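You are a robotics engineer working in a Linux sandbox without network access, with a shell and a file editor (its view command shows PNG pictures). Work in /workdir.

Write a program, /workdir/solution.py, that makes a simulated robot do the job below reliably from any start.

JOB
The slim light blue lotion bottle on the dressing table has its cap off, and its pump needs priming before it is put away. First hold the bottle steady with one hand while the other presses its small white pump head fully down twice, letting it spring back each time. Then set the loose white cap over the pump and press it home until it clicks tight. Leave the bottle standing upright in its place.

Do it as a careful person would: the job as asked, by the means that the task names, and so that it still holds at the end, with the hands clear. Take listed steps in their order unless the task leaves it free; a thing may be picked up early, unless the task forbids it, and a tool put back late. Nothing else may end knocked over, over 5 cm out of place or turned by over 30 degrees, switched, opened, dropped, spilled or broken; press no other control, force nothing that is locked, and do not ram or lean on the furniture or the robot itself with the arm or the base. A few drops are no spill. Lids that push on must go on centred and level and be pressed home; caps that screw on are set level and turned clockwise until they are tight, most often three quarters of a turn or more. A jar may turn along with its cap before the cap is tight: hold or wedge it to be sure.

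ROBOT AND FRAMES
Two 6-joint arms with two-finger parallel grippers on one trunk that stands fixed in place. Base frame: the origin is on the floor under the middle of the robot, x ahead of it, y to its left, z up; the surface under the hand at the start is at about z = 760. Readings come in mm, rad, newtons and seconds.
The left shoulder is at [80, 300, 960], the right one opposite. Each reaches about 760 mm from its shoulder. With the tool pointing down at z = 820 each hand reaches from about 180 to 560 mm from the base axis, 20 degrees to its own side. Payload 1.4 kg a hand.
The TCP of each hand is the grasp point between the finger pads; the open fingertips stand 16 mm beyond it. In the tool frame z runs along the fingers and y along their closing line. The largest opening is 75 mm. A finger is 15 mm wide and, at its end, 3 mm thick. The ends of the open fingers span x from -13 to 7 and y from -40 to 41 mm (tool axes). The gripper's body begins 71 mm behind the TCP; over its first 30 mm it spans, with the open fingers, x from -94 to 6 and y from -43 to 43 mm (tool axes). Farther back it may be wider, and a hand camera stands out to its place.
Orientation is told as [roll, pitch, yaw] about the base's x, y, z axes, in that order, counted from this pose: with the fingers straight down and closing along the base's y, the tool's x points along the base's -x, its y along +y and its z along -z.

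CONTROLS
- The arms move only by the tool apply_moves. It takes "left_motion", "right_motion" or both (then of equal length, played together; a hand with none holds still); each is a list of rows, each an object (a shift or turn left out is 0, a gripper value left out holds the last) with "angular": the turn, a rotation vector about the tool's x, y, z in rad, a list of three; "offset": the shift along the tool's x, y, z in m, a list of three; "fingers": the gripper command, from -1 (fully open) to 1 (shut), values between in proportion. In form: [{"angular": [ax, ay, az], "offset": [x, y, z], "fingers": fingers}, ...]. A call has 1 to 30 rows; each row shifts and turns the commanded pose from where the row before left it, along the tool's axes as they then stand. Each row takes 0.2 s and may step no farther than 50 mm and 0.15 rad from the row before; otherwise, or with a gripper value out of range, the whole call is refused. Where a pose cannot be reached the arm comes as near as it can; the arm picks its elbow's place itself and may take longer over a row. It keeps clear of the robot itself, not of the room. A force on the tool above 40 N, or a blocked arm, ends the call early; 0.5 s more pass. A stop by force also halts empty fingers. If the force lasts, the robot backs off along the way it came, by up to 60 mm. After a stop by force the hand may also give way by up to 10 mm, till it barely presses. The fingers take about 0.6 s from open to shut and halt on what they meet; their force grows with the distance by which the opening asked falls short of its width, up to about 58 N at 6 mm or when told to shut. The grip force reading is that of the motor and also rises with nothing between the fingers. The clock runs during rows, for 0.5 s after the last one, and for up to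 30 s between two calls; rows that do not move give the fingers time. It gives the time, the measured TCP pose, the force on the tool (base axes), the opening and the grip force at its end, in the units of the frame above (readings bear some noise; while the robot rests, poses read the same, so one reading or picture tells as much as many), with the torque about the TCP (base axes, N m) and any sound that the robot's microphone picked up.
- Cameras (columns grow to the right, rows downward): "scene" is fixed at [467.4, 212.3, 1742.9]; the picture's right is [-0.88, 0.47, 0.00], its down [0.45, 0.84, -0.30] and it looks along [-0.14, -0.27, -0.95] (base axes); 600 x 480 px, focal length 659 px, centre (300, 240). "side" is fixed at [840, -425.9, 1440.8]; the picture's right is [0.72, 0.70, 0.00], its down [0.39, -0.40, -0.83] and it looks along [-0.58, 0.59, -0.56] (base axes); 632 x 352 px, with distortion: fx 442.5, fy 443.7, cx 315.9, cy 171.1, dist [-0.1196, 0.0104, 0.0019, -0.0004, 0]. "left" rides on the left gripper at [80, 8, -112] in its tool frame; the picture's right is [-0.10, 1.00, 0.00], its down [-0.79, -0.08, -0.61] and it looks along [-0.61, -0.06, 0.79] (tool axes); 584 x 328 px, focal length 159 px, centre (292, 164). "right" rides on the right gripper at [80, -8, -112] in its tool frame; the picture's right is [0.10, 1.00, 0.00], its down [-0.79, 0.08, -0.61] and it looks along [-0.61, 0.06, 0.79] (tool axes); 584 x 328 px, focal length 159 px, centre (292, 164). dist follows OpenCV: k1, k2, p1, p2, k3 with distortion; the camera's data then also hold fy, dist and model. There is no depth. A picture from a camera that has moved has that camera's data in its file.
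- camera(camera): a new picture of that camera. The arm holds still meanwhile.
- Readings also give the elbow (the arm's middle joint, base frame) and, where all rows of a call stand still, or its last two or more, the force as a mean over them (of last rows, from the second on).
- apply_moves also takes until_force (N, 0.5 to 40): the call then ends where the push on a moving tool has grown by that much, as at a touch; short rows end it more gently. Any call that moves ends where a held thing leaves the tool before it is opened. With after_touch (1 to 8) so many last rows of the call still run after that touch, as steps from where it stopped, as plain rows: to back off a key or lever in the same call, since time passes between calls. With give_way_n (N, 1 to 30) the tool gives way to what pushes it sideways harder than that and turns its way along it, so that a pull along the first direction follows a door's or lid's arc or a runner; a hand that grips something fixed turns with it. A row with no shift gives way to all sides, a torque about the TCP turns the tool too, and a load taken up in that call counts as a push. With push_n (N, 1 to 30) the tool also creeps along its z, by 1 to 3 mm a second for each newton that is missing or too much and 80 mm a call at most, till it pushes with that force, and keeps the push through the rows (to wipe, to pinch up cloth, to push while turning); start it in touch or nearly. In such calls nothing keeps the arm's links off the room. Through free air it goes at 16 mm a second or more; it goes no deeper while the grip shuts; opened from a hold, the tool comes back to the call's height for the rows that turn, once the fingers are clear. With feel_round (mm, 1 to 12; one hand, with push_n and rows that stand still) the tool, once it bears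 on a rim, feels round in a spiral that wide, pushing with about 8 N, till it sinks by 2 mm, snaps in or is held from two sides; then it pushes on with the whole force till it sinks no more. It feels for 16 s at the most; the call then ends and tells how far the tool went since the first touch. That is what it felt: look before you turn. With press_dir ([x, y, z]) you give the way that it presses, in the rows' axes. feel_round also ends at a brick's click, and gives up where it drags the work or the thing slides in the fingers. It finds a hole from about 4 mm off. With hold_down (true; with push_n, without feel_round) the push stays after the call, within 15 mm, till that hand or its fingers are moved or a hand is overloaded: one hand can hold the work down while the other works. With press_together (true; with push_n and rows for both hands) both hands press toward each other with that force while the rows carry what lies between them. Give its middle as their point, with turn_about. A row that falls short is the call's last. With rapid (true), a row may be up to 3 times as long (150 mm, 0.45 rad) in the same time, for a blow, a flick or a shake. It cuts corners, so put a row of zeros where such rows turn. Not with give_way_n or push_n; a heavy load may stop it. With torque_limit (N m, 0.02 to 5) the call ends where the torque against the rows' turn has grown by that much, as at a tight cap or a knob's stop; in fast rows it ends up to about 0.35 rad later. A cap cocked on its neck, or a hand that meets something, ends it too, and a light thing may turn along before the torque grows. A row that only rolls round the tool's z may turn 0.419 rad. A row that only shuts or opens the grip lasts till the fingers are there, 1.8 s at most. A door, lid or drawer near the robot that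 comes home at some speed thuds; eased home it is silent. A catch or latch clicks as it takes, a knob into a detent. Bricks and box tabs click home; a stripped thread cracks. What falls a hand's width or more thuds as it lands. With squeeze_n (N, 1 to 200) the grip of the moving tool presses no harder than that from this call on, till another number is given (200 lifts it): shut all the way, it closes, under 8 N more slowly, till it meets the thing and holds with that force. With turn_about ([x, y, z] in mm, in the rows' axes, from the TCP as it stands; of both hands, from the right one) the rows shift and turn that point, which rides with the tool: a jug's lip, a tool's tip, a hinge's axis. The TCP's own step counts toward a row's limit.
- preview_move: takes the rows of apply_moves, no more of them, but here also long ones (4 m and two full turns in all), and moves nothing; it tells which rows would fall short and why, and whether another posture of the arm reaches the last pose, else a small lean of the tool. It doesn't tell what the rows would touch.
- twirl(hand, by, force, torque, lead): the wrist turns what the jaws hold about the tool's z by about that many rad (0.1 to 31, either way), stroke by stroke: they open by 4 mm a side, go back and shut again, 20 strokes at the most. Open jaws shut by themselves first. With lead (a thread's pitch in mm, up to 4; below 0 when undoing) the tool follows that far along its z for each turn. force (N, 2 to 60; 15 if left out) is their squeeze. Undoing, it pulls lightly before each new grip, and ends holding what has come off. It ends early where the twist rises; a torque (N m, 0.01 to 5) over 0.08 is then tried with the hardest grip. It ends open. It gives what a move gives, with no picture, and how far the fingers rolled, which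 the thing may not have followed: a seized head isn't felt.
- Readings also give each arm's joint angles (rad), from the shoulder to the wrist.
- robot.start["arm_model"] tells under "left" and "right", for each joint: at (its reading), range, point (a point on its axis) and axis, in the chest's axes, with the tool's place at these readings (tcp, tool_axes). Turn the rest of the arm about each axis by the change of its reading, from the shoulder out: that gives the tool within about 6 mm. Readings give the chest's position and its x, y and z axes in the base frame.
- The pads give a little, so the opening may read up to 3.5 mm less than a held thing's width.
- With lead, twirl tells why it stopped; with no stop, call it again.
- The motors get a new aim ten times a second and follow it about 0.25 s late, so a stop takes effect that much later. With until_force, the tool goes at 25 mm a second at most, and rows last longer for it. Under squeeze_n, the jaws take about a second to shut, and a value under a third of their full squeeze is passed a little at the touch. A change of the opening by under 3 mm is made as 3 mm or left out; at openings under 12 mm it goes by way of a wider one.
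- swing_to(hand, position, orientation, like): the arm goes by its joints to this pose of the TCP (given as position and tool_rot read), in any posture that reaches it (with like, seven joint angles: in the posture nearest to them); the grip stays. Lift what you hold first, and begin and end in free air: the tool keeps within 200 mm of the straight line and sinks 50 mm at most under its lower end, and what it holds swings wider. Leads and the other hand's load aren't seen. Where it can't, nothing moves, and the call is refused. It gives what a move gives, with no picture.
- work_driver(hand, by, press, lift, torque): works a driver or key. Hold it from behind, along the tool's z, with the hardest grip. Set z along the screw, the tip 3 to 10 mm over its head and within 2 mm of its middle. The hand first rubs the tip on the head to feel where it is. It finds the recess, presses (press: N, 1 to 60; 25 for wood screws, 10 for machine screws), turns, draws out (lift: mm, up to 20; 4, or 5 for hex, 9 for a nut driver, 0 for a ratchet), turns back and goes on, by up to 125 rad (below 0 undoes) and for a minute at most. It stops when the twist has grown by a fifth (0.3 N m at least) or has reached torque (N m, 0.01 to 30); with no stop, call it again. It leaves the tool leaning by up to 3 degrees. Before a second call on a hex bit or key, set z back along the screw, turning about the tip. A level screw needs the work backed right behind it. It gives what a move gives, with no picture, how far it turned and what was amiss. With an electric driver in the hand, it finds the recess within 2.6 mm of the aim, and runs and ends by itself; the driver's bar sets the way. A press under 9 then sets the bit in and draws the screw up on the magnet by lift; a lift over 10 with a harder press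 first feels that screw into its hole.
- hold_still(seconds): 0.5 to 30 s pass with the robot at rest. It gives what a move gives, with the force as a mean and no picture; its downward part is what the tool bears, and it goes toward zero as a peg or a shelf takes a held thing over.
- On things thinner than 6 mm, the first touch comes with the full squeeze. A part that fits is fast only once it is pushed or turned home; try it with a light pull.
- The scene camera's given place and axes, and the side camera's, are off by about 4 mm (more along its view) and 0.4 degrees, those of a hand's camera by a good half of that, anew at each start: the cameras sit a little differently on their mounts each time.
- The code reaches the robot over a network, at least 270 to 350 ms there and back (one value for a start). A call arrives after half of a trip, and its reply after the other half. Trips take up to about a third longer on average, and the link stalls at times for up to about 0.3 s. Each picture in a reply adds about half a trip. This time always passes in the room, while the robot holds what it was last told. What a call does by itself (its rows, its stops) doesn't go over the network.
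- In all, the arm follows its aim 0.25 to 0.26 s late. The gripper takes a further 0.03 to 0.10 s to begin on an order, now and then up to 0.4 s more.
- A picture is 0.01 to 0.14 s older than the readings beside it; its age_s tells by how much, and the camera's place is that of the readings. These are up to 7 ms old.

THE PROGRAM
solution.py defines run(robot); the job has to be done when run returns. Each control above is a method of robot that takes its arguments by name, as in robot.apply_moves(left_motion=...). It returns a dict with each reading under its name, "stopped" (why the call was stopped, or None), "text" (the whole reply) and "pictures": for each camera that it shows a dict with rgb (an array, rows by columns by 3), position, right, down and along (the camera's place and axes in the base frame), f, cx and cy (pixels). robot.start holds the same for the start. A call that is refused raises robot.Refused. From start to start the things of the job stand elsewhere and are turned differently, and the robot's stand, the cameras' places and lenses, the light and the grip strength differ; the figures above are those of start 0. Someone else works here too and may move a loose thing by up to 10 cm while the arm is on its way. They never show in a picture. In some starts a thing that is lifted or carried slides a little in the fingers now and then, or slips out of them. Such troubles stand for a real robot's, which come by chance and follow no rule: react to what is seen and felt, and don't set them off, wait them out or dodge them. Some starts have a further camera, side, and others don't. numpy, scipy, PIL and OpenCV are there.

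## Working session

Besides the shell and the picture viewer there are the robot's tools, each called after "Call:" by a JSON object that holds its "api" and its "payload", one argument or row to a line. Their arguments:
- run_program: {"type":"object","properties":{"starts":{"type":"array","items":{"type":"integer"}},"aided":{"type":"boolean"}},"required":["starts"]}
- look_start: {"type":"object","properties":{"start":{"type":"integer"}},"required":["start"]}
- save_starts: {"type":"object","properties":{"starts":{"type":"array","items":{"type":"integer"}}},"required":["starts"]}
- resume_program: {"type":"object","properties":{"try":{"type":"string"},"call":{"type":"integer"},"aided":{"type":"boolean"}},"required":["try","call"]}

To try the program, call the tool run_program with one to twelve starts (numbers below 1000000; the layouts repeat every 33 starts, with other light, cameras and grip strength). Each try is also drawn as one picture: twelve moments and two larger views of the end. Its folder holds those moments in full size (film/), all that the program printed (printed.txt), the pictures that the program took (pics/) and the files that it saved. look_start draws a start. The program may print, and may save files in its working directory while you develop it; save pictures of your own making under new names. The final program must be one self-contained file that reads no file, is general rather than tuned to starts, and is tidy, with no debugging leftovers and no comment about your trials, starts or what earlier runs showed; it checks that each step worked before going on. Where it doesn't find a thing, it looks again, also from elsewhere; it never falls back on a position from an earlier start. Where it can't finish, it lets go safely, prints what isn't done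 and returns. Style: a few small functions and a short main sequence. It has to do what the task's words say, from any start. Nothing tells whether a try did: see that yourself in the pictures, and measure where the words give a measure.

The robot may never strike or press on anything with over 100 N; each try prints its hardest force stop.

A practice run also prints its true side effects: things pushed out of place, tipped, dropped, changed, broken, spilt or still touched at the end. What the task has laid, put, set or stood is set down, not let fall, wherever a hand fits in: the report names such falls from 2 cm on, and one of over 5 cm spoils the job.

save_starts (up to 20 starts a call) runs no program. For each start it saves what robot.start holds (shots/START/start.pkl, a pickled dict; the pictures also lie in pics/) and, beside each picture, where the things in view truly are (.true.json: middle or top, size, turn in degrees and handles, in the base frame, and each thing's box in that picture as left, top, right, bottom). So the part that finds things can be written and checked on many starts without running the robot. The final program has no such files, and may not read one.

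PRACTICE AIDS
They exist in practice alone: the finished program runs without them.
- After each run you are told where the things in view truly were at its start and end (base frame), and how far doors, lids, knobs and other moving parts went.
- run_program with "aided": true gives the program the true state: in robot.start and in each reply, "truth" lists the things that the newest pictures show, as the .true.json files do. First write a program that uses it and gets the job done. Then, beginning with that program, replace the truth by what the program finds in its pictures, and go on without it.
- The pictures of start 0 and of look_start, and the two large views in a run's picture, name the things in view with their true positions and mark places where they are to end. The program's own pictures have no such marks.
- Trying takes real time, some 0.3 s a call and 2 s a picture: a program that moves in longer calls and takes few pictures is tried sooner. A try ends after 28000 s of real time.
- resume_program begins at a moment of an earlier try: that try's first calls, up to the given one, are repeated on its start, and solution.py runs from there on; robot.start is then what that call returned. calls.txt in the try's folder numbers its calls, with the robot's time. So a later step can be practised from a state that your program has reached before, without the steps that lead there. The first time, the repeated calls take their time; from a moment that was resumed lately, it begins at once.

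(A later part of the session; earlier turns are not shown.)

```bash
cd /workdir; cat mk.sh sm.sh lg.sh; cat src/a_head.py src/b_vision.py
```

```text
#!/bin/bash
# usage: mk.sh files... (after head, vision, arm)
cd /workdir; cat src/a_head.py dev/dbg.py src/b_vision.py src/c_arm.py "$@" > solution.py; python3 -c "import ast;ast.parse(open('solution.py').read())"
#!/bin/bash
# usage: sm.sh runprefix : summary of the logs
cd /workdir; for d in runs/$1*; do echo "== $d"; ./lg.sh ${d#runs/} "${2:-^(PLAN|STROKE|ALIGN|HOOK|SEAT|RELEASED|TROUBLE|END)|TEXT}" | sed -E '/^PUSH/{s/ B \[[^]]*\]//; s/\| P \[[^]]*\]//; s/\| C \[[0-9]+, -?[0-9]+, / C /}' | cut -c1-130; done
#!/bin/bash
# usage: lg.sh run [grep pattern]
cd /workdir; grep -E "${2:-.}" runs/$1/log.txt | sed 's/  */ /g; s/\[ /[/g; s/ \]/]/g' | cut -c1-200
"""Prime the pump of the lotion bottle twice, then put its cap on.

Lengths are in mm, forces in N, angles in rad unless named otherwise.
"""
from collections import namedtuple

import cv2
import numpy as np
from scipy import ndimage
from scipy.spatial.transform import Rotation

UP = np.array([0.0, 0.0, 1.0])
TABLE_Z = 760.0


class Trouble(Exception):
    """A step did not work."""


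def unit(v):
    return v / np.linalg.norm(v, axis=-1, keepdims=True)


def turn(rotvec):
    return cv2.Rodrigues(np.asarray(rotvec, float))[0]


def rotvec(matrix):
    return Rotation.from_matrix(matrix).as_rotvec()


def heading(azimuth):
    return np.array([np.cos(azimuth), np.sin(azimuth), 0.0])


def grid(*axes):
    return np.stack(np.meshgrid(*axes, indexing="ij"), -1).reshape(-1, len(axes))


def span(half, step):
    return np.arange(-(half // step), half // step + 1) * step


# ---------------------------------------------------------------- seeing

# A round thing is told by its lines (kind, radius, height, second height or edge rounding,
# 1 if it borders the blue body) and by the solids that hide them (radius, from, to).
Shape = namedtuple("Shape", "middle lines solids")
BOTTLE = Shape(70, [
    ("side", 16.6, 5, 100, 1), ("foot", 16.6, 0, 3.5, 1), ("top", 16.6, 107, 4, 1),
    ("front", 10.6, 107.2, 0, 1), ("side", 10.6, 109, 115, 0),
    ("ring", 16.6, 83.8, 0, 0), ("ring", 16.6, 80, 0, 0), ("ring", 16.6, 15.4, 0, 0),
], [(15.8, 2, 105.5), (10, 105, 116.5), (6.8, 116, 132)])
CAP = Shape(15, [
    ("side", 12.5, 2, 28, 0), ("foot", 12.5, 0, 0, 0), ("top", 12.5, 30, 1, 0), ("brim", 12.3, 29.8, 0, 0),
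], [(11.5, 1, 29)])
HEAD_RADIUS, HEAD_TOP, STROKE = 7.5, 133, 4
COLLAR_TOP, CAP_LOOSE, CAP_HEIGHT = 116, 111, 30
Fit = namedtuple("Fit", "foot axis support")


class View:
    """A picture as brightness and blueness, with the pose of its camera."""

    def __init__(self, picture, shift=0):
        self.picture = dict(picture, position=np.add(picture["position"], shift))  #D
        self.eye = np.add(picture["position"], shift)
        self.axes = np.array([picture["right"], picture["down"], picture["along"]], float)
        self.f = picture["f"]
        self.centre = np.array([picture["cx"], picture["cy"]]) - 0.5
        log = np.log(picture["rgb"].astype(np.float32) + 15)
        self.light = log.mean(2)
        over_red, over_green = (tint - np.median(tint) for tint in (log[..., 2] - log[..., i] for i in (0, 1)))
        self.blue = np.minimum(over_red, 3 * over_green + 0.05)

    def project(self, points):
        local = (points - self.eye) @ self.axes.T
        return local[..., :2] / np.maximum(local[..., 2:], 1) * self.f + self.centre

    def shows(self, pixels):
        return ((pixels > 3) & (pixels < np.array(self.light.shape[::-1]) - 4)).all(-1)


def sample(image, pixels):
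    return ndimage.map_coordinates(image, [pixels[..., 1], pixels[..., 0]], order=1, mode="nearest")


def line_points(line, eye):
    """Points and outward normals of one line, in a frame whose x-z plane holds the eye."""
    kind, radius, z, extra, _ = line
    if kind == "side":
        c = min(radius / eye[0], 0.5)
        where = grid([-1, 1], np.linspace(z, extra, int((extra - z) / 2) + 1))
        normals = np.c_[np.full(len(where), c), where[:, 0] * np.sqrt(1 - c * c), np.zeros(len(where))]
        return radius * normals + where[:, 1:] * UP, normals
    outward = -1 if kind == "foot" else 1
    behind = kind in ("top", "foot") and outward * (eye[2] - z) > 0
    angles = np.linspace(-1.3, 1.3, 4 * round(radius / 3.5)) + np.pi * behind
    radial = np.c_[np.cos(angles), np.sin(angles), 0 * angles]
    core = (radius - extra) * radial + (z - outward * extra) * UP
    normals = unit(np.cross(core - eye, np.cross(UP, radial)))
    normals *= np.sign(normals[:, 2:] * outward)
    return core + extra * normals, normals


def outline(view, shape, foot, axis):
    """The visible points of a shape's lines, their normals and the line that each belongs to."""
    height = (view.eye - foot) @ axis
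    toward = view.eye - foot - height * axis
    eye = np.array([np.linalg.norm(toward), 0, height])
    frame = np.array([unit(toward), np.cross(axis, unit(toward)), axis])
    parts = [line_points(line, eye) for line in shape.lines]
    points, normals = (np.vstack(column) for column in zip(*parts))
    owner = np.repeat(np.arange(len(parts)), [len(part[0]) for part in parts])
    rays = points + np.linspace(1, 45, 23)[:, None, None] * unit(eye - points)
    seen = np.ones(len(points), bool)
    for radius, low, high in shape.solids:
        inside = (np.hypot(rays[..., 0], rays[..., 1]) < radius) & (rays[..., 2] > low) & (rays[..., 2] < high)
        seen &= ~inside.any(0)
    return foot + points[seen] @ frame, normals[seen] @ frame, owner[seen]


def blue_contrast(view, points, normals, owner, shifts):
    """For each shift, how much bluer it is within the bottle's outline than around it."""
    colour = np.array([line[4] for line in BOTTLE.lines])[owner]
    blue = cv2.GaussianBlur(np.clip(view.blue, 0, 0.22), (0, 0), 0.7)
    score = np.zeros(len(shifts))
    for pick, weight in (((owner == 0) & (np.arange(len(owner)) % 4 == 0), 0.6), ((owner > 0) & (colour != 0), 0.4)):
        step = 3.5 * normals[pick]
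        inner, outer = (view.project(shifts[:, None] + points[pick] + s * step) for s in (-1, 1))
        valid = view.shows(inner) & view.shows(outer)
        gain = (sample(blue, inner) - sample(blue, outer)) * valid
        score += weight * gain.sum(1) / np.maximum(valid.sum(1), 0.5 * pick.sum() + 1)
    return score / 0.22


def edge_contrast(view, points, normals, owner, shifts):
    """For each shift, how well edges run along the outline, with nothing but plain shades beside it."""
    light = cv2.GaussianBlur(view.light, (0, 0), 0.8)
    dx, dy = (cv2.Sobel(light, cv2.CV_32F, *order, scale=1 / 8) for order in ((1, 0), (0, 1)))
    damp = np.hypot(dx, dy) + 0.012
    across = unit(normals @ view.axes[:2].T)
    pixels = view.project(shifts[:, None] + points)
    dx, dy = sample(dx / damp, pixels), sample(dy / damp, pixels)
    along = np.abs(dx * across[:, 1] - dy * across[:, 0])
    return ((np.abs(dx * across[:, 0] + dy * across[:, 1]) - along) * view.shows(pixels)).mean(1)


def find_edges(view, pixels, across, is_ring, reach):
    """How far from each pixel the nearest strong edge (or thin bright ring) lies, and how clear it is."""
    steps = np.arange(-reach - 1, reach + 1.01, 0.25)
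    probes = (pixels[:, None, None] + steps[:, None, None] * across[:, None, None]
              + np.array([[-1], [0], [1]]) * (across[:, ::-1] * [1, -1])[:, None, None])
    light, blue = sample(view.light, probes).mean(2), sample(view.blue, probes).mean(2)

    def slope(profile, order):
        return ndimage.gaussian_filter1d(profile, 2.4, order=order, mode="nearest") * 4 ** order

    strength = np.where(is_ring[:, None], np.maximum(-slope(light - light.mean(1, keepdims=True), 2), 0),
                        np.hypot(slope(light, 1), 1.5 * slope(blue, 1)))
    before, here, after, steps = strength[:, :-2], strength[:, 1:-1], strength[:, 2:], steps[1:-1]
    peaks = (here >= before) & (here > after) & (np.abs(steps) <= reach)
    best = np.arange(len(pixels)), (peaks * np.sqrt(here) * np.exp(-0.5 * (steps / reach) ** 2)).argmax(1)
    bend = np.minimum(before[best] - 2 * here[best] + after[best], -1e-9)
    offset = steps[best[1]] + np.clip(0.125 * (before[best] - after[best]) / bend, -0.25, 0.25)
    return offset, peaks[best] * here[best] / (here[best] + 0.02)


def refine(view, shape, foot, axis, lean_doubt, reaches=(3, 2, 1.5, 1.5, 1.2)):
    """Fit the place and the lean of a round thing to the edges near its outline."""
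    prior_axis, stiffness = axis, np.diag(np.r_[[1 / 30] * 3, [1 / lean_doubt] * 2]) ** 2
    rings = np.array([line[0] == "ring" for line in shape.lines])
    for reach in reaches:
        points, normals, owner = outline(view, shape, foot, axis)
        pixels, across = view.project(points), unit(normals @ view.axes[:2].T)
        offset, weight = find_edges(view, pixels, across, rings[owner], reach)
        shown = view.shows(pixels)
        middle = foot + shape.middle * axis
        leans = unit(np.cross(axis, [[1, 0, 0], [0, 1, 0]]))
        motions = [*np.eye(3), *(np.cross(lean, points - middle) for lean in leans)]
        slopes = np.stack([((view.project(points + 1e-3 * m) - pixels) * across).sum(1) * 1e3 for m in motions], 1)
        prior, change = np.r_[0, 0, 0, leans @ np.cross(axis, prior_axis)], np.zeros(5)
        for _ in range(8):
            trust = shown * weight / (1 + ((offset - slopes @ change) / max(0.3, reach / 4)) ** 2) / 0.6 ** 2
            change = np.linalg.solve(slopes.T @ (trust[:, None] * slopes) + stiffness,
                                     slopes.T @ (trust * offset) + stiffness @ prior)
        axis = turn(change[3:] @ leans) @ axis
        foot = middle + change[:3] - shape.middle * axis
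    agree = shown & (np.abs(offset - slopes @ change) < 0.5) & (weight > 0.3)
    return Fit(foot, axis, agree.sum() / max(shown.sum(), len(shown) / 2))


def find(view, shape, guess, doubt, lean_doubt):
    """Find a thing within doubt mm of a guess in a hand's picture; None if it is not there."""
    ray = unit(guess.foot + shape.middle * guess.axis - view.eye)
    side = unit(np.cross(ray, guess.axis))
    contrast, steps = (blue_contrast, (2.5, 4, 10)) if shape is BOTTLE else (edge_contrast, (1.2, 1.2, 8))
    shifts = grid(*(span(doubt, step) for step in steps)) @ [side, np.cross(side, ray), ray]
    found = []
    for roll in span(2 * lean_doubt, 0.06):
        axis = turn(roll * ray) @ guess.axis
        foot = guess.foot + shape.middle * (guess.axis - axis)
        scores = contrast(view, *outline(view, shape, foot, axis), shifts)
        found.append((scores.max(), foot + shifts[scores.argmax()], axis))
    score, foot, axis = max(found, key=lambda item: item[0])
    fit = max((refine(view, shape, foot + depth * ray, axis, lean_doubt) for depth in (0, -6, 6)),
              key=lambda fit: fit.support)
    KEEP(picture=view.picture, shape='bottle' if shape is BOTTLE else 'cap', guess=tuple(guess), doubt=doubt, lean_doubt=lean_doubt, fit=tuple(fit), truth=view.truth, score=score)  #D
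    DBG("find", "bottle" if shape is BOTTLE else "cap", round(score, 2), round(fit.support, 2), "moved", fit.foot - guess.foot, "->", fit.foot, np.degrees(fit.axis[:2]))  #D
    return fit if score > 0.25 and fit.support > 0.4 else None


def scan(view, shape, contrast, step):
    """The best places for an upright thing on the table, as (score, foot), best first."""
    shifts = grid(span(40, step), span(40, step), [0])
    tiles = grid(np.arange(320, 720, 80), span(320, 80), [TABLE_Z])
    scores = [contrast(view, *outline(view, shape, tile, UP), shifts) for tile in tiles]
    return sorted(((score.max(), tile + shifts[score.argmax()]) for score, tile in zip(scores, tiles)),
                  key=lambda item: -item[0])


def head_edges(view, bottle, heights):
    """How steeply the brightness changes at these heights, up the near side of the pump head."""
    toward = unit(np.cross(np.cross(bottle.axis, view.eye - bottle.foot), bottle.axis))
    arc = np.array([turn(angle * bottle.axis) @ toward for angle in span(0.6, 0.15)]) * HEAD_RADIUS
    light = sample(view.light, view.project(bottle.foot + arc + heights[:, None, None] * bottle.axis)).mean(1)
    return np.gradient(ndimage.gaussian_filter1d(light, 2, mode="nearest"), heights)


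def find_fingertip(view, bottle, top):
    """Where the other hand's dark fingertip appears over the bottle, from its top; None if it doesn't."""
    plane = np.array([unit(np.cross(bottle.axis, view.eye - bottle.foot)), bottle.axis])
    places = grid(span(12, 0.5), np.arange(5, 30, 0.5))

    def shade(offsets):
        points = bottle.foot + top * bottle.axis + (places + np.array(offsets)[:, None]) @ plane
        return sample(view.light, view.project(points)).mean(0)

    beside = np.array([(3, 0), (4.5, 1.5), (6, 3)])
    around = np.min([shade(beside), shade(beside * [-1, 1]), shade([(0, -2), (-1.5, -1.5), (1.5, -1.5)])], axis=0)
    score = around - shade([(0, 2.5), (0, 4), (-1, 5), (1, 5)])
    DBG("TIP", places[score.argmax()], round(score.max(), 2))  #D
    return places[score.argmax()] @ plane if score.max() > 0.3 else None


def mount_error(view, pose):
    """How far a hand's camera truly sits from its given place (tool axes), told by the open fingertips."""
    tips = pose.p + np.array([[5.4, -39.5, 14.7], [5.4, 39.5, 14.7]]) @ pose.R.T
    around, offsets = grid(span(10, 0.25), span(10, 0.25)), []
    for pixel in view.project(tips):
        shade = np.exp(sample(view.light, pixel + around))
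        finger = around[shade < np.percentile(shade, [4, 70]).mean()]
        end = np.percentile(finger[:, 1], 1)
        offsets += [finger[finger[:, 1] < end + 3, 0].mean(), end]
    slopes = np.stack([(view.project(tips - axis) - view.project(tips)).ravel() for axis in pose.R.T], 1)
    return np.clip(np.linalg.lstsq(slopes, offsets, rcond=None)[0], -7, 7)
```

```bash
cd /workdir; cat src/c_arm.py src/d_plan.py
```

```text
# ---------------------------------------------------------------- moving

Pose = namedtuple("Pose", "p R")
FINGERS_DOWN = np.diag([-1.0, 1.0, -1.0])
JOINTS = [0, 1, 3, 4, 5, 6]
STIFFNESS = np.array([80, 80, 80, 10, 10, 10]) * 1e3    # N mm per rad
STICKING = np.array([2.5, 10, 5, 3, 2, 3]) * 1e-3       # how far a joint trails its command


def twist(start, end):
    return np.r_[end.p - start.p, rotvec(end.R @ start.R.T)]


def moved(pose, by):
    return Pose(pose.p + by[:3], turn(by[3:]) @ pose.R)


class Arm:
    """One arm: its kinematics, its commanded pose (aim) and its last readings."""

    def __init__(self, robot, side):
        self.robot, self.side, self.sign = robot, side, 1 if side == "left" else -1
        model, chest = robot.start["arm_model"][side], robot.start["chest position"]
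        self.zero, self.limits, self.axes, self.points = (
            np.array(model[key], float)[JOINTS] for key in ("at", "range", "axis", "point"))
        self.points += chest
        self.flange = Pose(np.add(model["tcp"], chest), np.transpose(model["tool_axes"]))
        self.read(robot.start)
        self.aim, self.sag, self.trail, self.snapped = self.pose, np.zeros(6), [], False
        self.mount = mount_error(View(robot.start["pictures"][side]), self.pose)
        DBG("mount", side, self.mount)  #D

    def read(self, reply):
        self.reply = reply  #D
        rotation = Rotation.from_euler("xyz", reply[self.side + "_tool_rot"]).as_matrix()
        self.pose = Pose(np.array(reply[self.side + "_position"], float), rotation @ FINGERS_DOWN)
        self.angles = np.array(reply[self.side + "_joint angles"])[JOINTS]
        self.force = np.array(reply[self.side + "_wrist_force"])
        self.width = reply[self.side + "_width"]

    def chain(self, angles):
        """The tool's pose and Jacobian at these joint angles."""
        p, R, axes, points = np.zeros(3), np.eye(3), [], []
        for axis, point, angle in zip(self.axes, self.points, angles - self.zero):
            axes.append(R @ axis)
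            points.append(R @ point + p)
            step = turn(axis * angle)
            p, R = p + R @ (point - step @ point), R @ step
        tool = Pose(R @ self.flange.p + p, R @ self.flange.R)
        return tool, np.hstack([np.cross(axes, tool.p - points), axes]).T

    def solve(self, goal):
        """Joint angles for a pose; None if it is out of reach."""
        angles = self.zero
        for _ in range(20):
            tool, jacobian = self.chain(angles)
            step = np.linalg.solve(jacobian, twist(tool, goal))
            if np.abs(step).max() < 1e-4:
                return angles
            angles = np.clip(angles + step / max(1, 2 * np.abs(step).max()), *self.limits.T)
        return None

    def reaches(self, goal, push=0):
        """Whether the arm can take a pose and push down there, with some reach to spare."""
        angles = self.solve(Pose(goal.p + 15 * unit(goal.p - self.points[1]), goal.R))
        if angles is None:
            return False
        pushing = angles - push * self.chain(angles)[1][2] / STIFFNESS
        return all((np.abs(each - self.limits.mean(1)) < np.ptp(self.limits, axis=1) / 2 - 0.08).all()
                   for each in (angles, pushing))

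    def play(self, aim, pace=30, still=0, opening=None, **options):
        """Take the aim straight to a new one, by pace mm a row at most."""
        change = twist(self.aim, aim)
        count = int(max(np.linalg.norm(change[:3]), 250 * np.linalg.norm(change[3:])) // pace) + 1
        rows = []
        for k in range(count):
            axes = moved(self.aim, change * k / count).R
            rows.append({"offset": list(change[:3] @ axes / count / 1000), "angular": list(change[3:] @ axes / count)})
        rows += [{} for _ in range(still)]
        if opening is not None:
            rows[0]["fingers"] = 1 - opening / 37.5
        for first in range(0, len(rows), 30):
            reply = self.robot.apply_moves(**{self.side + "_motion": rows[first:first + 30]}, **options)
            self.read(reply)
            if heard(reply): DBG("   TEXT", heard(reply))  #D
            self.snapped |= "snap" in reply["text"] or "click" in reply["text"]
            if reply["stopped"]:
                self.aim = self.pose
                raise Trouble(f"the {self.side} hand was {reply['stopped']}")
        self.aim = aim

    def go(self, goal, within=np.inf, pace=30, push=np.zeros(3), **options):
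        """Move to a pose, leading each joint by its friction and by what it yields under the push."""
        angles = self.solve(goal)
        if angles is None:
            raise Trouble(f"the {self.side} hand cannot reach its place")
        tool, jacobian = self.chain(angles)
        for _ in range(5):
            way = np.linalg.solve(jacobian, twist(self.pose, goal))
            lead = self.sag + STICKING * np.clip(way / 0.002, -1, 1) + push @ jacobian[:3] / STIFFNESS
            self.play(moved(goal, twist(tool, self.chain(angles + lead)[0])), pace, **options)
            error = twist(self.pose, goal)
            DBG("go", self.side, goal.p, "err", error[:3], "F", self.force, "w", self.width, "t", self.reply["t"], "|", state(self.reply.get("truth", [])))  #D
            if within < np.inf:
                self.sag += 0.4 * np.clip(np.linalg.solve(jacobian, error), -0.01, 0.01)
            if np.linalg.norm(error[:3]) < within:
                return

    def fingers(self, opening, squeeze=20):
        self.play(self.aim, still=5, opening=opening, squeeze_n=squeeze)
        DBG("fingers", self.side, opening, self.width)  #D

    def look(self):
        reply = self.robot.camera(camera=self.side)
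        view = View(reply["pictures"][self.side], self.pose.R @ self.mount)
        view.truth = reply.get("truth")  #D
        return view


# ---------------------------------------------------------------- choosing postures

# A way leads a point of the tool (tip) to a thing along an azimuth, the hand leaning with the thing
# or not. Its stations tell the hand's outward tilt, the tip's height over the thing's foot, how far
# back the tip is, and how far from the last estimate the thing may appear there.
Way = namedtuple("Way", "arm azimuth tip stations leans", defaults=[True])
Station = namedtuple("Station", "tilt height back doubt")
TCP, FINGER_END = np.zeros(3), np.array([5.5, 0, 15.0])
LOOKOUT = Station(np.radians(42), 190, 90, 40)
HARDEST_PUSH = 38
GREATEST_LAG = 188      # an arm that trails its command by much more counts as blocked
HOOK = np.radians(12)


def holding_way(arm, azimuth):
    tilt = np.radians(78)
    return Way(arm, azimuth, TCP, [LOOKOUT, Station(tilt, 112, 60, 20), Station(tilt, 90, 22, 10), Station(tilt, 86, 5, 5)])


def pressing_way(arm, azimuth, tilt, top):
    return Way(arm, azimuth, FINGER_END, [LOOKOUT, Station(tilt, top + 27, 35, 20), Station(tilt, top + 18, 0, 12)], False)


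def picking_way(arm, azimuth, tilt):
    return Way(arm, azimuth, TCP, [Station(tilt, 180, 110, 25), Station(tilt, 65, 40, 12), Station(tilt, 38, 8, 8),
                                   Station(tilt, 23, 0, 4)])


def capping_way(arm, azimuth, tilt, rim):
    return Way(arm, azimuth, rim, [Station(tilt, 175, 90, 40), Station(tilt, 155, 35, 15), Station(tilt, 141, 0, 5)])


def stance(way, thing, station):
    lean = turn(np.cross(UP, thing.axis))
    R = (lean if way.leans else np.eye(3)) @ turn(way.azimuth * UP) @ turn([0, -station.tilt, 0]) @ FINGERS_DOWN
    return Pose(thing.foot + lean @ (station.height * UP - station.back * heading(way.azimuth)) - R @ way.tip, R)


def hand_points():
    """Points on the partly open fingers, the gripper's body and the camera, in the tool's frame."""
    z, across, outward, side = grid(np.linspace(16, -50, 12), np.linspace(0, 1, 12), [0, 0.5, 1], [-1, 1]).T
    x = 8 + across * (np.interp(z, [-50, -32, 16], [-94, -50, -6]) - 8)
    y = side * (12 + outward * np.interp(z, [-50, 16], [37, 16]))
    return np.vstack([np.c_[x, y, z], grid(np.linspace(-90, 6, 9), span(45, 9), [-71]),
                      grid(np.arange(0, 101, 10), span(18, 18), [-120])])


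def clearance(way, thing, shape, other):
    """How near the hand comes, on its way to a thing, to another one."""
    corners = np.array([(pose.p + hand_points() @ pose.R.T) for pose in (stance(way, thing, s) for s in way.stations)])
    points = corners[:-1] + np.linspace(0, 1, 6)[:, None, None, None] * np.diff(corners, axis=0) - other.foot
    return min(np.hypot(np.maximum(np.hypot(points[..., 0], points[..., 1]) - radius, 0),
                        np.maximum(points[..., 2] - top, 0)).min() for radius, _, top in shape.solids)


def passable(way, thing, push=0, slack=0):
    """Whether the arm reaches all stations, and the last one even with a tilt that is less by slack."""
    last = way.stations[-1]
    return (way.arm.reaches(stance(way, thing, last._replace(tilt=last.tilt - slack)), push)
            and all(way.arm.reaches(stance(way, thing, station)) for station in way.stations))


def swerve(way, thing):
    """By how many degrees a way's azimuth differs from that of the straight arm."""
    x, y, _ = thing.foot - way.arm.points[0]
    return abs(np.degrees(way.azimuth - np.arctan2(y, x)))


def cheapest(options, cost, works, what):
    for option in sorted(options, key=cost):
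        if works(option):
            return option
    raise Trouble(f"there is no way to reach {what}")


def plan_pressing(arms, bottle, top, cap):
    """Ways for the holding and the pressing hand, from sides far enough apart."""
    def cost(pair):
        return sum(swerve(way, bottle) ** 2 for way in pair) / 100 + np.degrees(pair[1].stations[-1].tilt)

    holding = [holding_way(arm, -arm.sign * np.radians(azimuth)) for arm in arms for azimuth in range(20, 101, 5)]
    holding = [way for way in holding if passable(way, bottle) and (not cap or clearance(way, bottle, CAP, cap) > 20)]
    pairs = [(way, pressing_way(arm, way.azimuth - arm.sign * np.radians(apart), np.radians(tilt), top))
             for way in holding for arm in arms if arm is not way.arm for apart in (120, 135) for tilt in range(26, 61, 2)]
    return cheapest(pairs, cost, lambda pair: passable(pair[1], bottle, HARDEST_PUSH, slack=0.02), "the bottle with both hands")


def plan_capping(arm, tilt, rim, bottle):
    ways = [capping_way(arm, azimuth, tilt, rim) for azimuth in np.radians(span(100, 10))]
    return cheapest(ways, lambda way: swerve(way, bottle), lambda way: passable(way, bottle), "the pump")


def plan_picking(arms, bottle, cap):
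    """A way to the cap that keeps clear of the bottle, with a tilt that the hand can keep over the pump."""
    def cost(way):
        room = clearance(way, cap, BOTTLE, bottle)
        return abs(np.degrees(way.stations[-1].tilt) - 38) + 0.2 * swerve(way, cap) + 2 * max(25 - room, 0) + 100 * (room < 10)

    def works(way):
        x, y, _ = bottle.foot - way.arm.points[0]
        later = capping_way(way.arm, np.arctan2(y, x), way.stations[-1].tilt, np.array([13, 0, 19]))
        return passable(way, cap) and passable(later, bottle, slack=0.16) and way.arm.reaches(stance(way, bottle, LOOKOUT))

    ways = [picking_way(arm, azimuth, tilt) for arm in arms
            for azimuth in np.radians(span(130, 10)) for tilt in np.radians(range(14, 51, 4))]
    return cheapest(ways, cost, works, "the cap")
```

```bash
cd /workdir; cat src/e_job.py; cat dev/dbg.py
```

```text
# ---------------------------------------------------------------- the job

class Job:
    """What is known and what is done so far."""

    def __init__(self, robot):
        self.robot = robot
        self.arms = [Arm(robot, side) for side in ("left", "right")]
        self.bottle = self.cap = None       # where they were last seen from afar
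        self.carrier = self.grip = None     # the arm that has the cap, and the cap in its tool frame
        self.strokes, self.cap_set = 0, False

    def cap_tight(self):
        return self.cap_set and any(arm.snapped for arm in self.arms)


def survey(job, with_cap=True):
    """Find the bottle and the cap with the scene camera."""
    reply = job.robot.camera(camera="scene")
    view = View(reply["pictures"]["scene"])
    found = scan(view, BOTTLE, blue_contrast, 3)
    KEEP(scene=view.picture, truth=reply.get("truth"))  #D
    DBG("survey bottle", [(round(s, 2), f) for s, f in found[:2]], state(reply.get("truth", [])))  #D
    score, foot = max(((score + 0.2 * bool(job.bottle and np.linalg.norm(foot - job.bottle.foot) < 20), foot)
                       for score, foot in found), key=lambda item: item[0])
    if score < 0.38:
        raise Trouble("the bottle is not to be seen")
    job.bottle = Fit(foot, UP, score)
    if not with_cap:
        return
    bottle = view.project(foot + np.arange(0, 140, 10)[:, None] * UP)
    for score, foot in scan(view, CAP, edge_contrast, 1.5):
        if score > 0.55 and np.linalg.norm(bottle - view.project(foot + 20 * UP), axis=1).min() > 0.02 * view.f:
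            job.cap = Fit(foot, UP, score)
            DBG("survey cap", round(score, 2), foot)  #D
            return
    raise Trouble("the cap is not to be seen")


def withdraw(arm):
    """Go back the way the hand came, then out of the scene camera's way."""
    while arm.trail:
        arm.go(arm.trail.pop(), pace=20)
    if arm.pose.p[2] < TABLE_Z + 170:
        arm.go(Pose(np.r_[arm.pose.p[:2], TABLE_Z + 185], arm.pose.R))
    rotation = turn(-0.3 * arm.sign * UP) @ turn([0, -0.6, 0]) @ FINGERS_DOWN
    arm.go(Pose(np.array([370, 350 * arm.sign, TABLE_Z + 210]), rotation))


def sight(view, shape, guess, doubt):
    lean_doubt = 0.015 + doubt / 900 if shape is BOTTLE else 0.002
    thing = find(view, shape, guess, doubt, lean_doubt)
    if thing is None:
        raise Trouble(f"the {'bottle' if shape is BOTTLE else 'cap'} is not where it was")
    return thing


def approach(way, shape, thing, stations):
    """Go from station to station, looking at the thing from each. Returns where the arm finds it."""
    for station in stations:
        for _ in range(2 if station.doubt < 6 else 1):
            goal = stance(way, thing, station)
            if np.linalg.norm(goal.p - way.arm.pose.p) > 1.5:
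                way.arm.go(goal, within=station.doubt / 4, pace=min(station.doubt + 5, 30))
                thing = sight(way.arm.look(), shape, thing, station.doubt)
        way.arm.trail.append(goal)
    return thing


def over(way, bottle, height):
    return stance(way, bottle, way.stations[-1]._replace(height=height))


def aim_fingertip(way, bottle, holder, held, top):
    """Centre the pressing fingertip over the bottle's top by the cameras of both hands."""
    for _ in range(4):
        way.arm.go(over(way, bottle, top + 12), within=1.5, pace=10)
        views = way.arm.look(), holder.look()
        fits = sight(views[0], BOTTLE, bottle, 8), sight(views[1], BOTTLE, held, 5)
        tops = [fit.foot + top * fit.axis for fit in fits]
        tip = way.arm.pose.p + way.arm.pose.R @ way.tip
        offset, seen = tip - tops[0], find_fingertip(views[1], fits[1], top)
        DBG("AIM own", offset, "side", seen)  #D
        if seen is not None:
            own, other = (np.eye(3) - np.outer(ray, ray) for ray in (unit(p - v.eye) for p, v in zip(tops, views)))
            offset = np.linalg.solve(own + other, own @ offset + other @ seen)
        bottle = bottle._replace(foot=tip - offset - top * bottle.axis)
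        DBG("AIM", offset)  #D
        if np.linalg.norm(np.cross(offset, bottle.axis)) < 3:
            return bottle
    raise Trouble("the fingertip does not settle over the bottle")


def take_hold(job, top, cap):
    """Grip the bottle with one hand and bring the other one's fingertip over its top."""
    holding, pressing = plan_pressing(job.arms, job.bottle, top, cap)
    holder = holding.arm
    DBG("PLAN hold", holder.side, np.degrees(np.array([holding.azimuth, pressing.azimuth, pressing.stations[-1].tilt])))  #D
    holder.fingers(75)
    pressing.arm.fingers(0)
    held = approach(holding, BOTTLE, job.bottle, holding.stations[:2])
    bottle = approach(pressing, BOTTLE, job.bottle, pressing.stations)
    held = approach(holding, BOTTLE, held, holding.stations[2:])
    holder.fingers(0, squeeze=30)
    if not 28 < holder.width < 37:
        raise Trouble("the bottle is not in the hand")
    held = sight(holder.look(), BOTTLE, held, 5)
    return holder, held, pressing, aim_fingertip(pressing, bottle, holder, held, top)


def let_go(job):
    """Lift the pressing hand off, open the one that holds the bottle, and take both away."""
    for arm in sorted(job.arms, key=lambda arm: arm.width > 27):
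        if 27 < arm.width < 70:
            arm.fingers(75)
        withdraw(arm)


def push_down(way, bottle, height, enough):
    """Press on the bottle's top with the fingertip, harder and harder till it is enough."""
    arm, touch, push = way.arm, over(way, bottle, height), 14
    arm.go(touch, pace=5)
    for _ in range(6):
        arm.go(touch, pace=10, push=-push * UP, still=2)
        lag = np.linalg.norm(arm.aim.p - arm.pose.p)
        DBG("PUSH", round(push), round(lag), arm.force, state(arm.reply.get("truth", [])))  #D
        more = min(33 - arm.force[2], push * (GREATEST_LAG / lag - 1), 12)
        if enough() or more < 1.5:
            return
        push += more


def prime(job):
    """Hold the bottle and work the pump, watching its head with the holding hand's camera."""
    survey(job)
    holder, held, way, bottle = take_hold(job, HEAD_TOP, job.cap)
    heights = np.arange(HEAD_TOP - 7, HEAD_TOP + 2, 0.25)

    def edges():
        view = holder.look()
        return head_edges(view, sight(view, BOTTLE, held, 5), heights)

    at_rest = edges()
    while job.strokes < 2:
        push_down(way, bottle, HEAD_TOP - STROKE / 2, lambda: way.arm.force[2] > 26)
        pressed, force = edges(), way.arm.force[2]
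        way.arm.go(over(way, bottle, HEAD_TOP + 10), within=2, pace=15)
        released, edge = edges(), pressed.argmin()
        DBG("STROKE", heights[edge], round(at_rest[edge], 2), round(pressed[edge], 2), round(released[edge], 2), force)  #D
        if force < 15 or pressed[edge] > min(at_rest[edge], 0) - 0.04 or heights[edge] > HEAD_TOP - STROKE / 2:
            raise Trouble("the pump head did not go down")
        if released[edge] < 0.7 * pressed[edge] + 0.3 * at_rest[edge]:
            raise Trouble("the pump head did not spring back")
        job.strokes += 1
    let_go(job)


def cap_in_hand(job, view):
    """Find the cap between the fingers anew, as it may have slid."""
    arm = job.carrier
    if not 21 < arm.width < 28:
        job.carrier = None
        raise Trouble("the cap is not in the hand")
    guess = Fit(arm.pose.p + arm.pose.R @ job.grip.foot, arm.pose.R @ job.grip.axis, 1)
    cap = find(view, CAP, guess, 8, 0.03) or guess
    job.grip = Fit((cap.foot - arm.pose.p) @ arm.pose.R, cap.axis @ arm.pose.R, cap.support)
    DBG("GRIP", job.grip.foot, np.degrees(np.arctan2(-job.grip.axis[0], -job.grip.axis[2])).round(1), round(cap.support, 2))  #D
    return cap


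def pick_cap(job):
    survey(job)
    way = plan_picking(job.arms, job.bottle, job.cap)
    arm = way.arm
    DBG("PLAN pick", arm.side, np.degrees(np.array([way.azimuth, way.stations[-1].tilt])))  #D
    arm.fingers(50)
    arm.go(stance(way, job.bottle, LOOKOUT))
    bottle = sight(arm.look(), BOTTLE, job.bottle, LOOKOUT.doubt)
    offset = turn(np.cross(UP, bottle.axis)) @ (job.cap.foot - job.bottle.foot)
    cap = approach(way, CAP, bottle._replace(foot=bottle.foot + offset), way.stations[:2])
    for station in way.stations[2:]:
        arm.go(stance(way, cap, station), within=1.5, pace=10)
        sight(arm.look(), CAP, cap, station.doubt)
    arm.fingers(0)
    job.carrier, job.grip = arm, Fit((cap.foot - arm.pose.p) @ arm.pose.R, cap.axis @ arm.pose.R, 1)
    arm.trail.clear()
    arm.go(stance(way, cap, way.stations[-1]._replace(height=195)))
    cap_in_hand(job, arm.look())


def cap_stance(way, bottle, grip, height, back=0, tip=0):
    """The pose that puts the cap's rim at a height over the bottle's foot, its near side tipped down."""
    tilt = np.arctan2(-grip.axis[0], -grip.axis[2])
    return stance(way._replace(tip=grip.foot), bottle, Station(tilt + tip, height, back, 0))


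def set_cap(job):
    """Lower the cap over the pump, hook its near rim behind the collar, level it and let go."""
    arm = job.carrier
    way = plan_capping(arm, np.arctan2(-job.grip.axis[0], -job.grip.axis[2]), job.grip.foot, job.bottle)
    DBG("PLAN cap", np.degrees(np.array([way.azimuth, way.stations[-1].tilt])))  #D
    bottle = approach(way, BOTTLE, job.bottle, way.stations[:2])
    for _ in range(4):
        for height in (HEAD_TOP + 8, HEAD_TOP + 5, COLLAR_TOP + 10):
            arm.go(cap_stance(way, bottle, job.grip, height), within=1.2, pace=8)
            view = arm.look()
            bottle = sight(view, BOTTLE, bottle, 6)
            rim = cap_in_hand(job, view).foot - bottle.foot
            DBG("ALIGN V", np.array([heading(way.azimuth), heading(way.azimuth + np.pi / 2)]) @ (rim - (rim @ bottle.axis) * bottle.axis), round(rim @ bottle.axis, 1), rel(arm, way))  #D
        arm.go(cap_stance(way, bottle, job.grip, COLLAR_TOP + 4, 3, HOOK), within=1, pace=5)
        DBG("HOOK a", rel(arm, way))  #D
        for height, back, tip, push in ((COLLAR_TOP - 2.5, 3, HOOK, 0), (COLLAR_TOP - 3, -3, HOOK, 1),
                                        (CAP_LOOSE, -1, 0, 2), (CAP_LOOSE, 0, 0, 3)):
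            arm.go(cap_stance(way, bottle, job.grip, height, back, tip), pace=3, push=-push * bottle.axis)
            DBG("HOOK", rel(arm, way))  #D
        view = arm.look()
        seen = sight(view, BOTTLE, bottle, 8)
        rim = cap_in_hand(job, view).foot - seen.foot
        DBG("SEAT", round(rim @ seen.axis, 1), rim - (rim @ seen.axis) * seen.axis, rel(arm, way))  #D
        if arm.snapped or rim @ seen.axis < COLLAR_TOP - 2 and np.linalg.norm(np.cross(rim, seen.axis)) < 5:
            arm.play(arm.pose, pace=5)
            arm.fingers(60)
            job.carrier, job.cap_set = None, True
            DBG("RELEASED", rel(arm, way))  #D
            arm.go(cap_stance(way, bottle, job.grip, HEAD_TOP + 15, 10), pace=10)
            return withdraw(arm)
    arm.go(cap_stance(way, bottle, job.grip, HEAD_TOP + 10), pace=8)
    raise Trouble("the cap does not go over the collar")


def press_cap(job):
    """Hold the bottle and press the cap home."""
    survey(job, with_cap=False)
    top = CAP_LOOSE + CAP_HEIGHT
    _, _, way, bottle = take_hold(job, top, None)
    push_down(way, bottle, top - 2, job.cap_tight)
    way.arm.go(over(way, bottle, top + 10), pace=15)
    if not job.cap_tight():
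        raise Trouble("the cap did not click")
    let_go(job)


def run(robot):
    job = Job(robot)
    for _ in range(3):
        try:
            let_go(job)
            if job.strokes < 2:
                prime(job)
            if not job.cap_set:
                if job.carrier is None:
                    pick_cap(job)
                else:
                    survey(job, with_cap=False)
                set_cap(job)
            if not job.cap_tight():
                press_cap(job)
            break
        except Trouble as trouble:
            print("Trouble:", trouble)
            DBG("TROUBLE", trouble)  #D
    DBG("END", job.strokes, job.cap_tight(), state(robot.camera(camera="scene").get("truth", [])))  #D
import pickle
np.set_printoptions(precision=1, suppress=True, linewidth=250)
def DBG(*a):
    with open('log.txt', 'a') as f: print(*a, file=f)
def KEEP(**k):
    with open('keep.pkl', 'ab') as f: pickle.dump(k, f)
def tr(r, n): return [t for t in r['truth'] if t['name'] == n][0]
def state(truth):
    d = {t['name']: t for t in truth}; o = []
    for n, k in (('face lotion bottle', 'B'), ('face lotion bottle pump', 'P'), ('face lotion bottle cap', 'C')):
        if n in d: o.append(f"{k} {[round(x) for x in d[n]['centre']]} " + (f"now {d[n]['now']}" if 'now' in d[n] else f"tilt {d[n].get('tilt')}"))
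    return ' | '.join(o)
def heard(reply):
    return [l for l in reply['text'].split('\n') if not l.startswith(('left', 'right', 'chest', 't:', 'stops so far'))]
def rel(arm, way):
    d = {t['name']: t for t in arm.reply.get('truth', [])}
    if not all(k in d for k in ('face lotion bottle pump', 'face lotion bottle cap')): return f"Fz {arm.force[2]:.0f}"
    P, C = d['face lotion bottle pump'], d['face lotion bottle cap']
    ax = -np.array(P['axis']); r = np.array(C['centre']) - P['centre']; lat = r - (r @ ax) * ax
    f, l = heading(way.azimuth), heading(way.azimuth + np.pi / 2)
    return f"T {lat @ f:.0f},{lat @ l:.0f},{r @ ax + 126.5 - 15:.1f} Bt {np.degrees(ax @ f):.1f},{np.degrees(ax @ l):.1f} Ct {C['tilt']} Fz {arm.force[2]:.0f}" + (f" now {P['now']}" if P['now'] else "")
```

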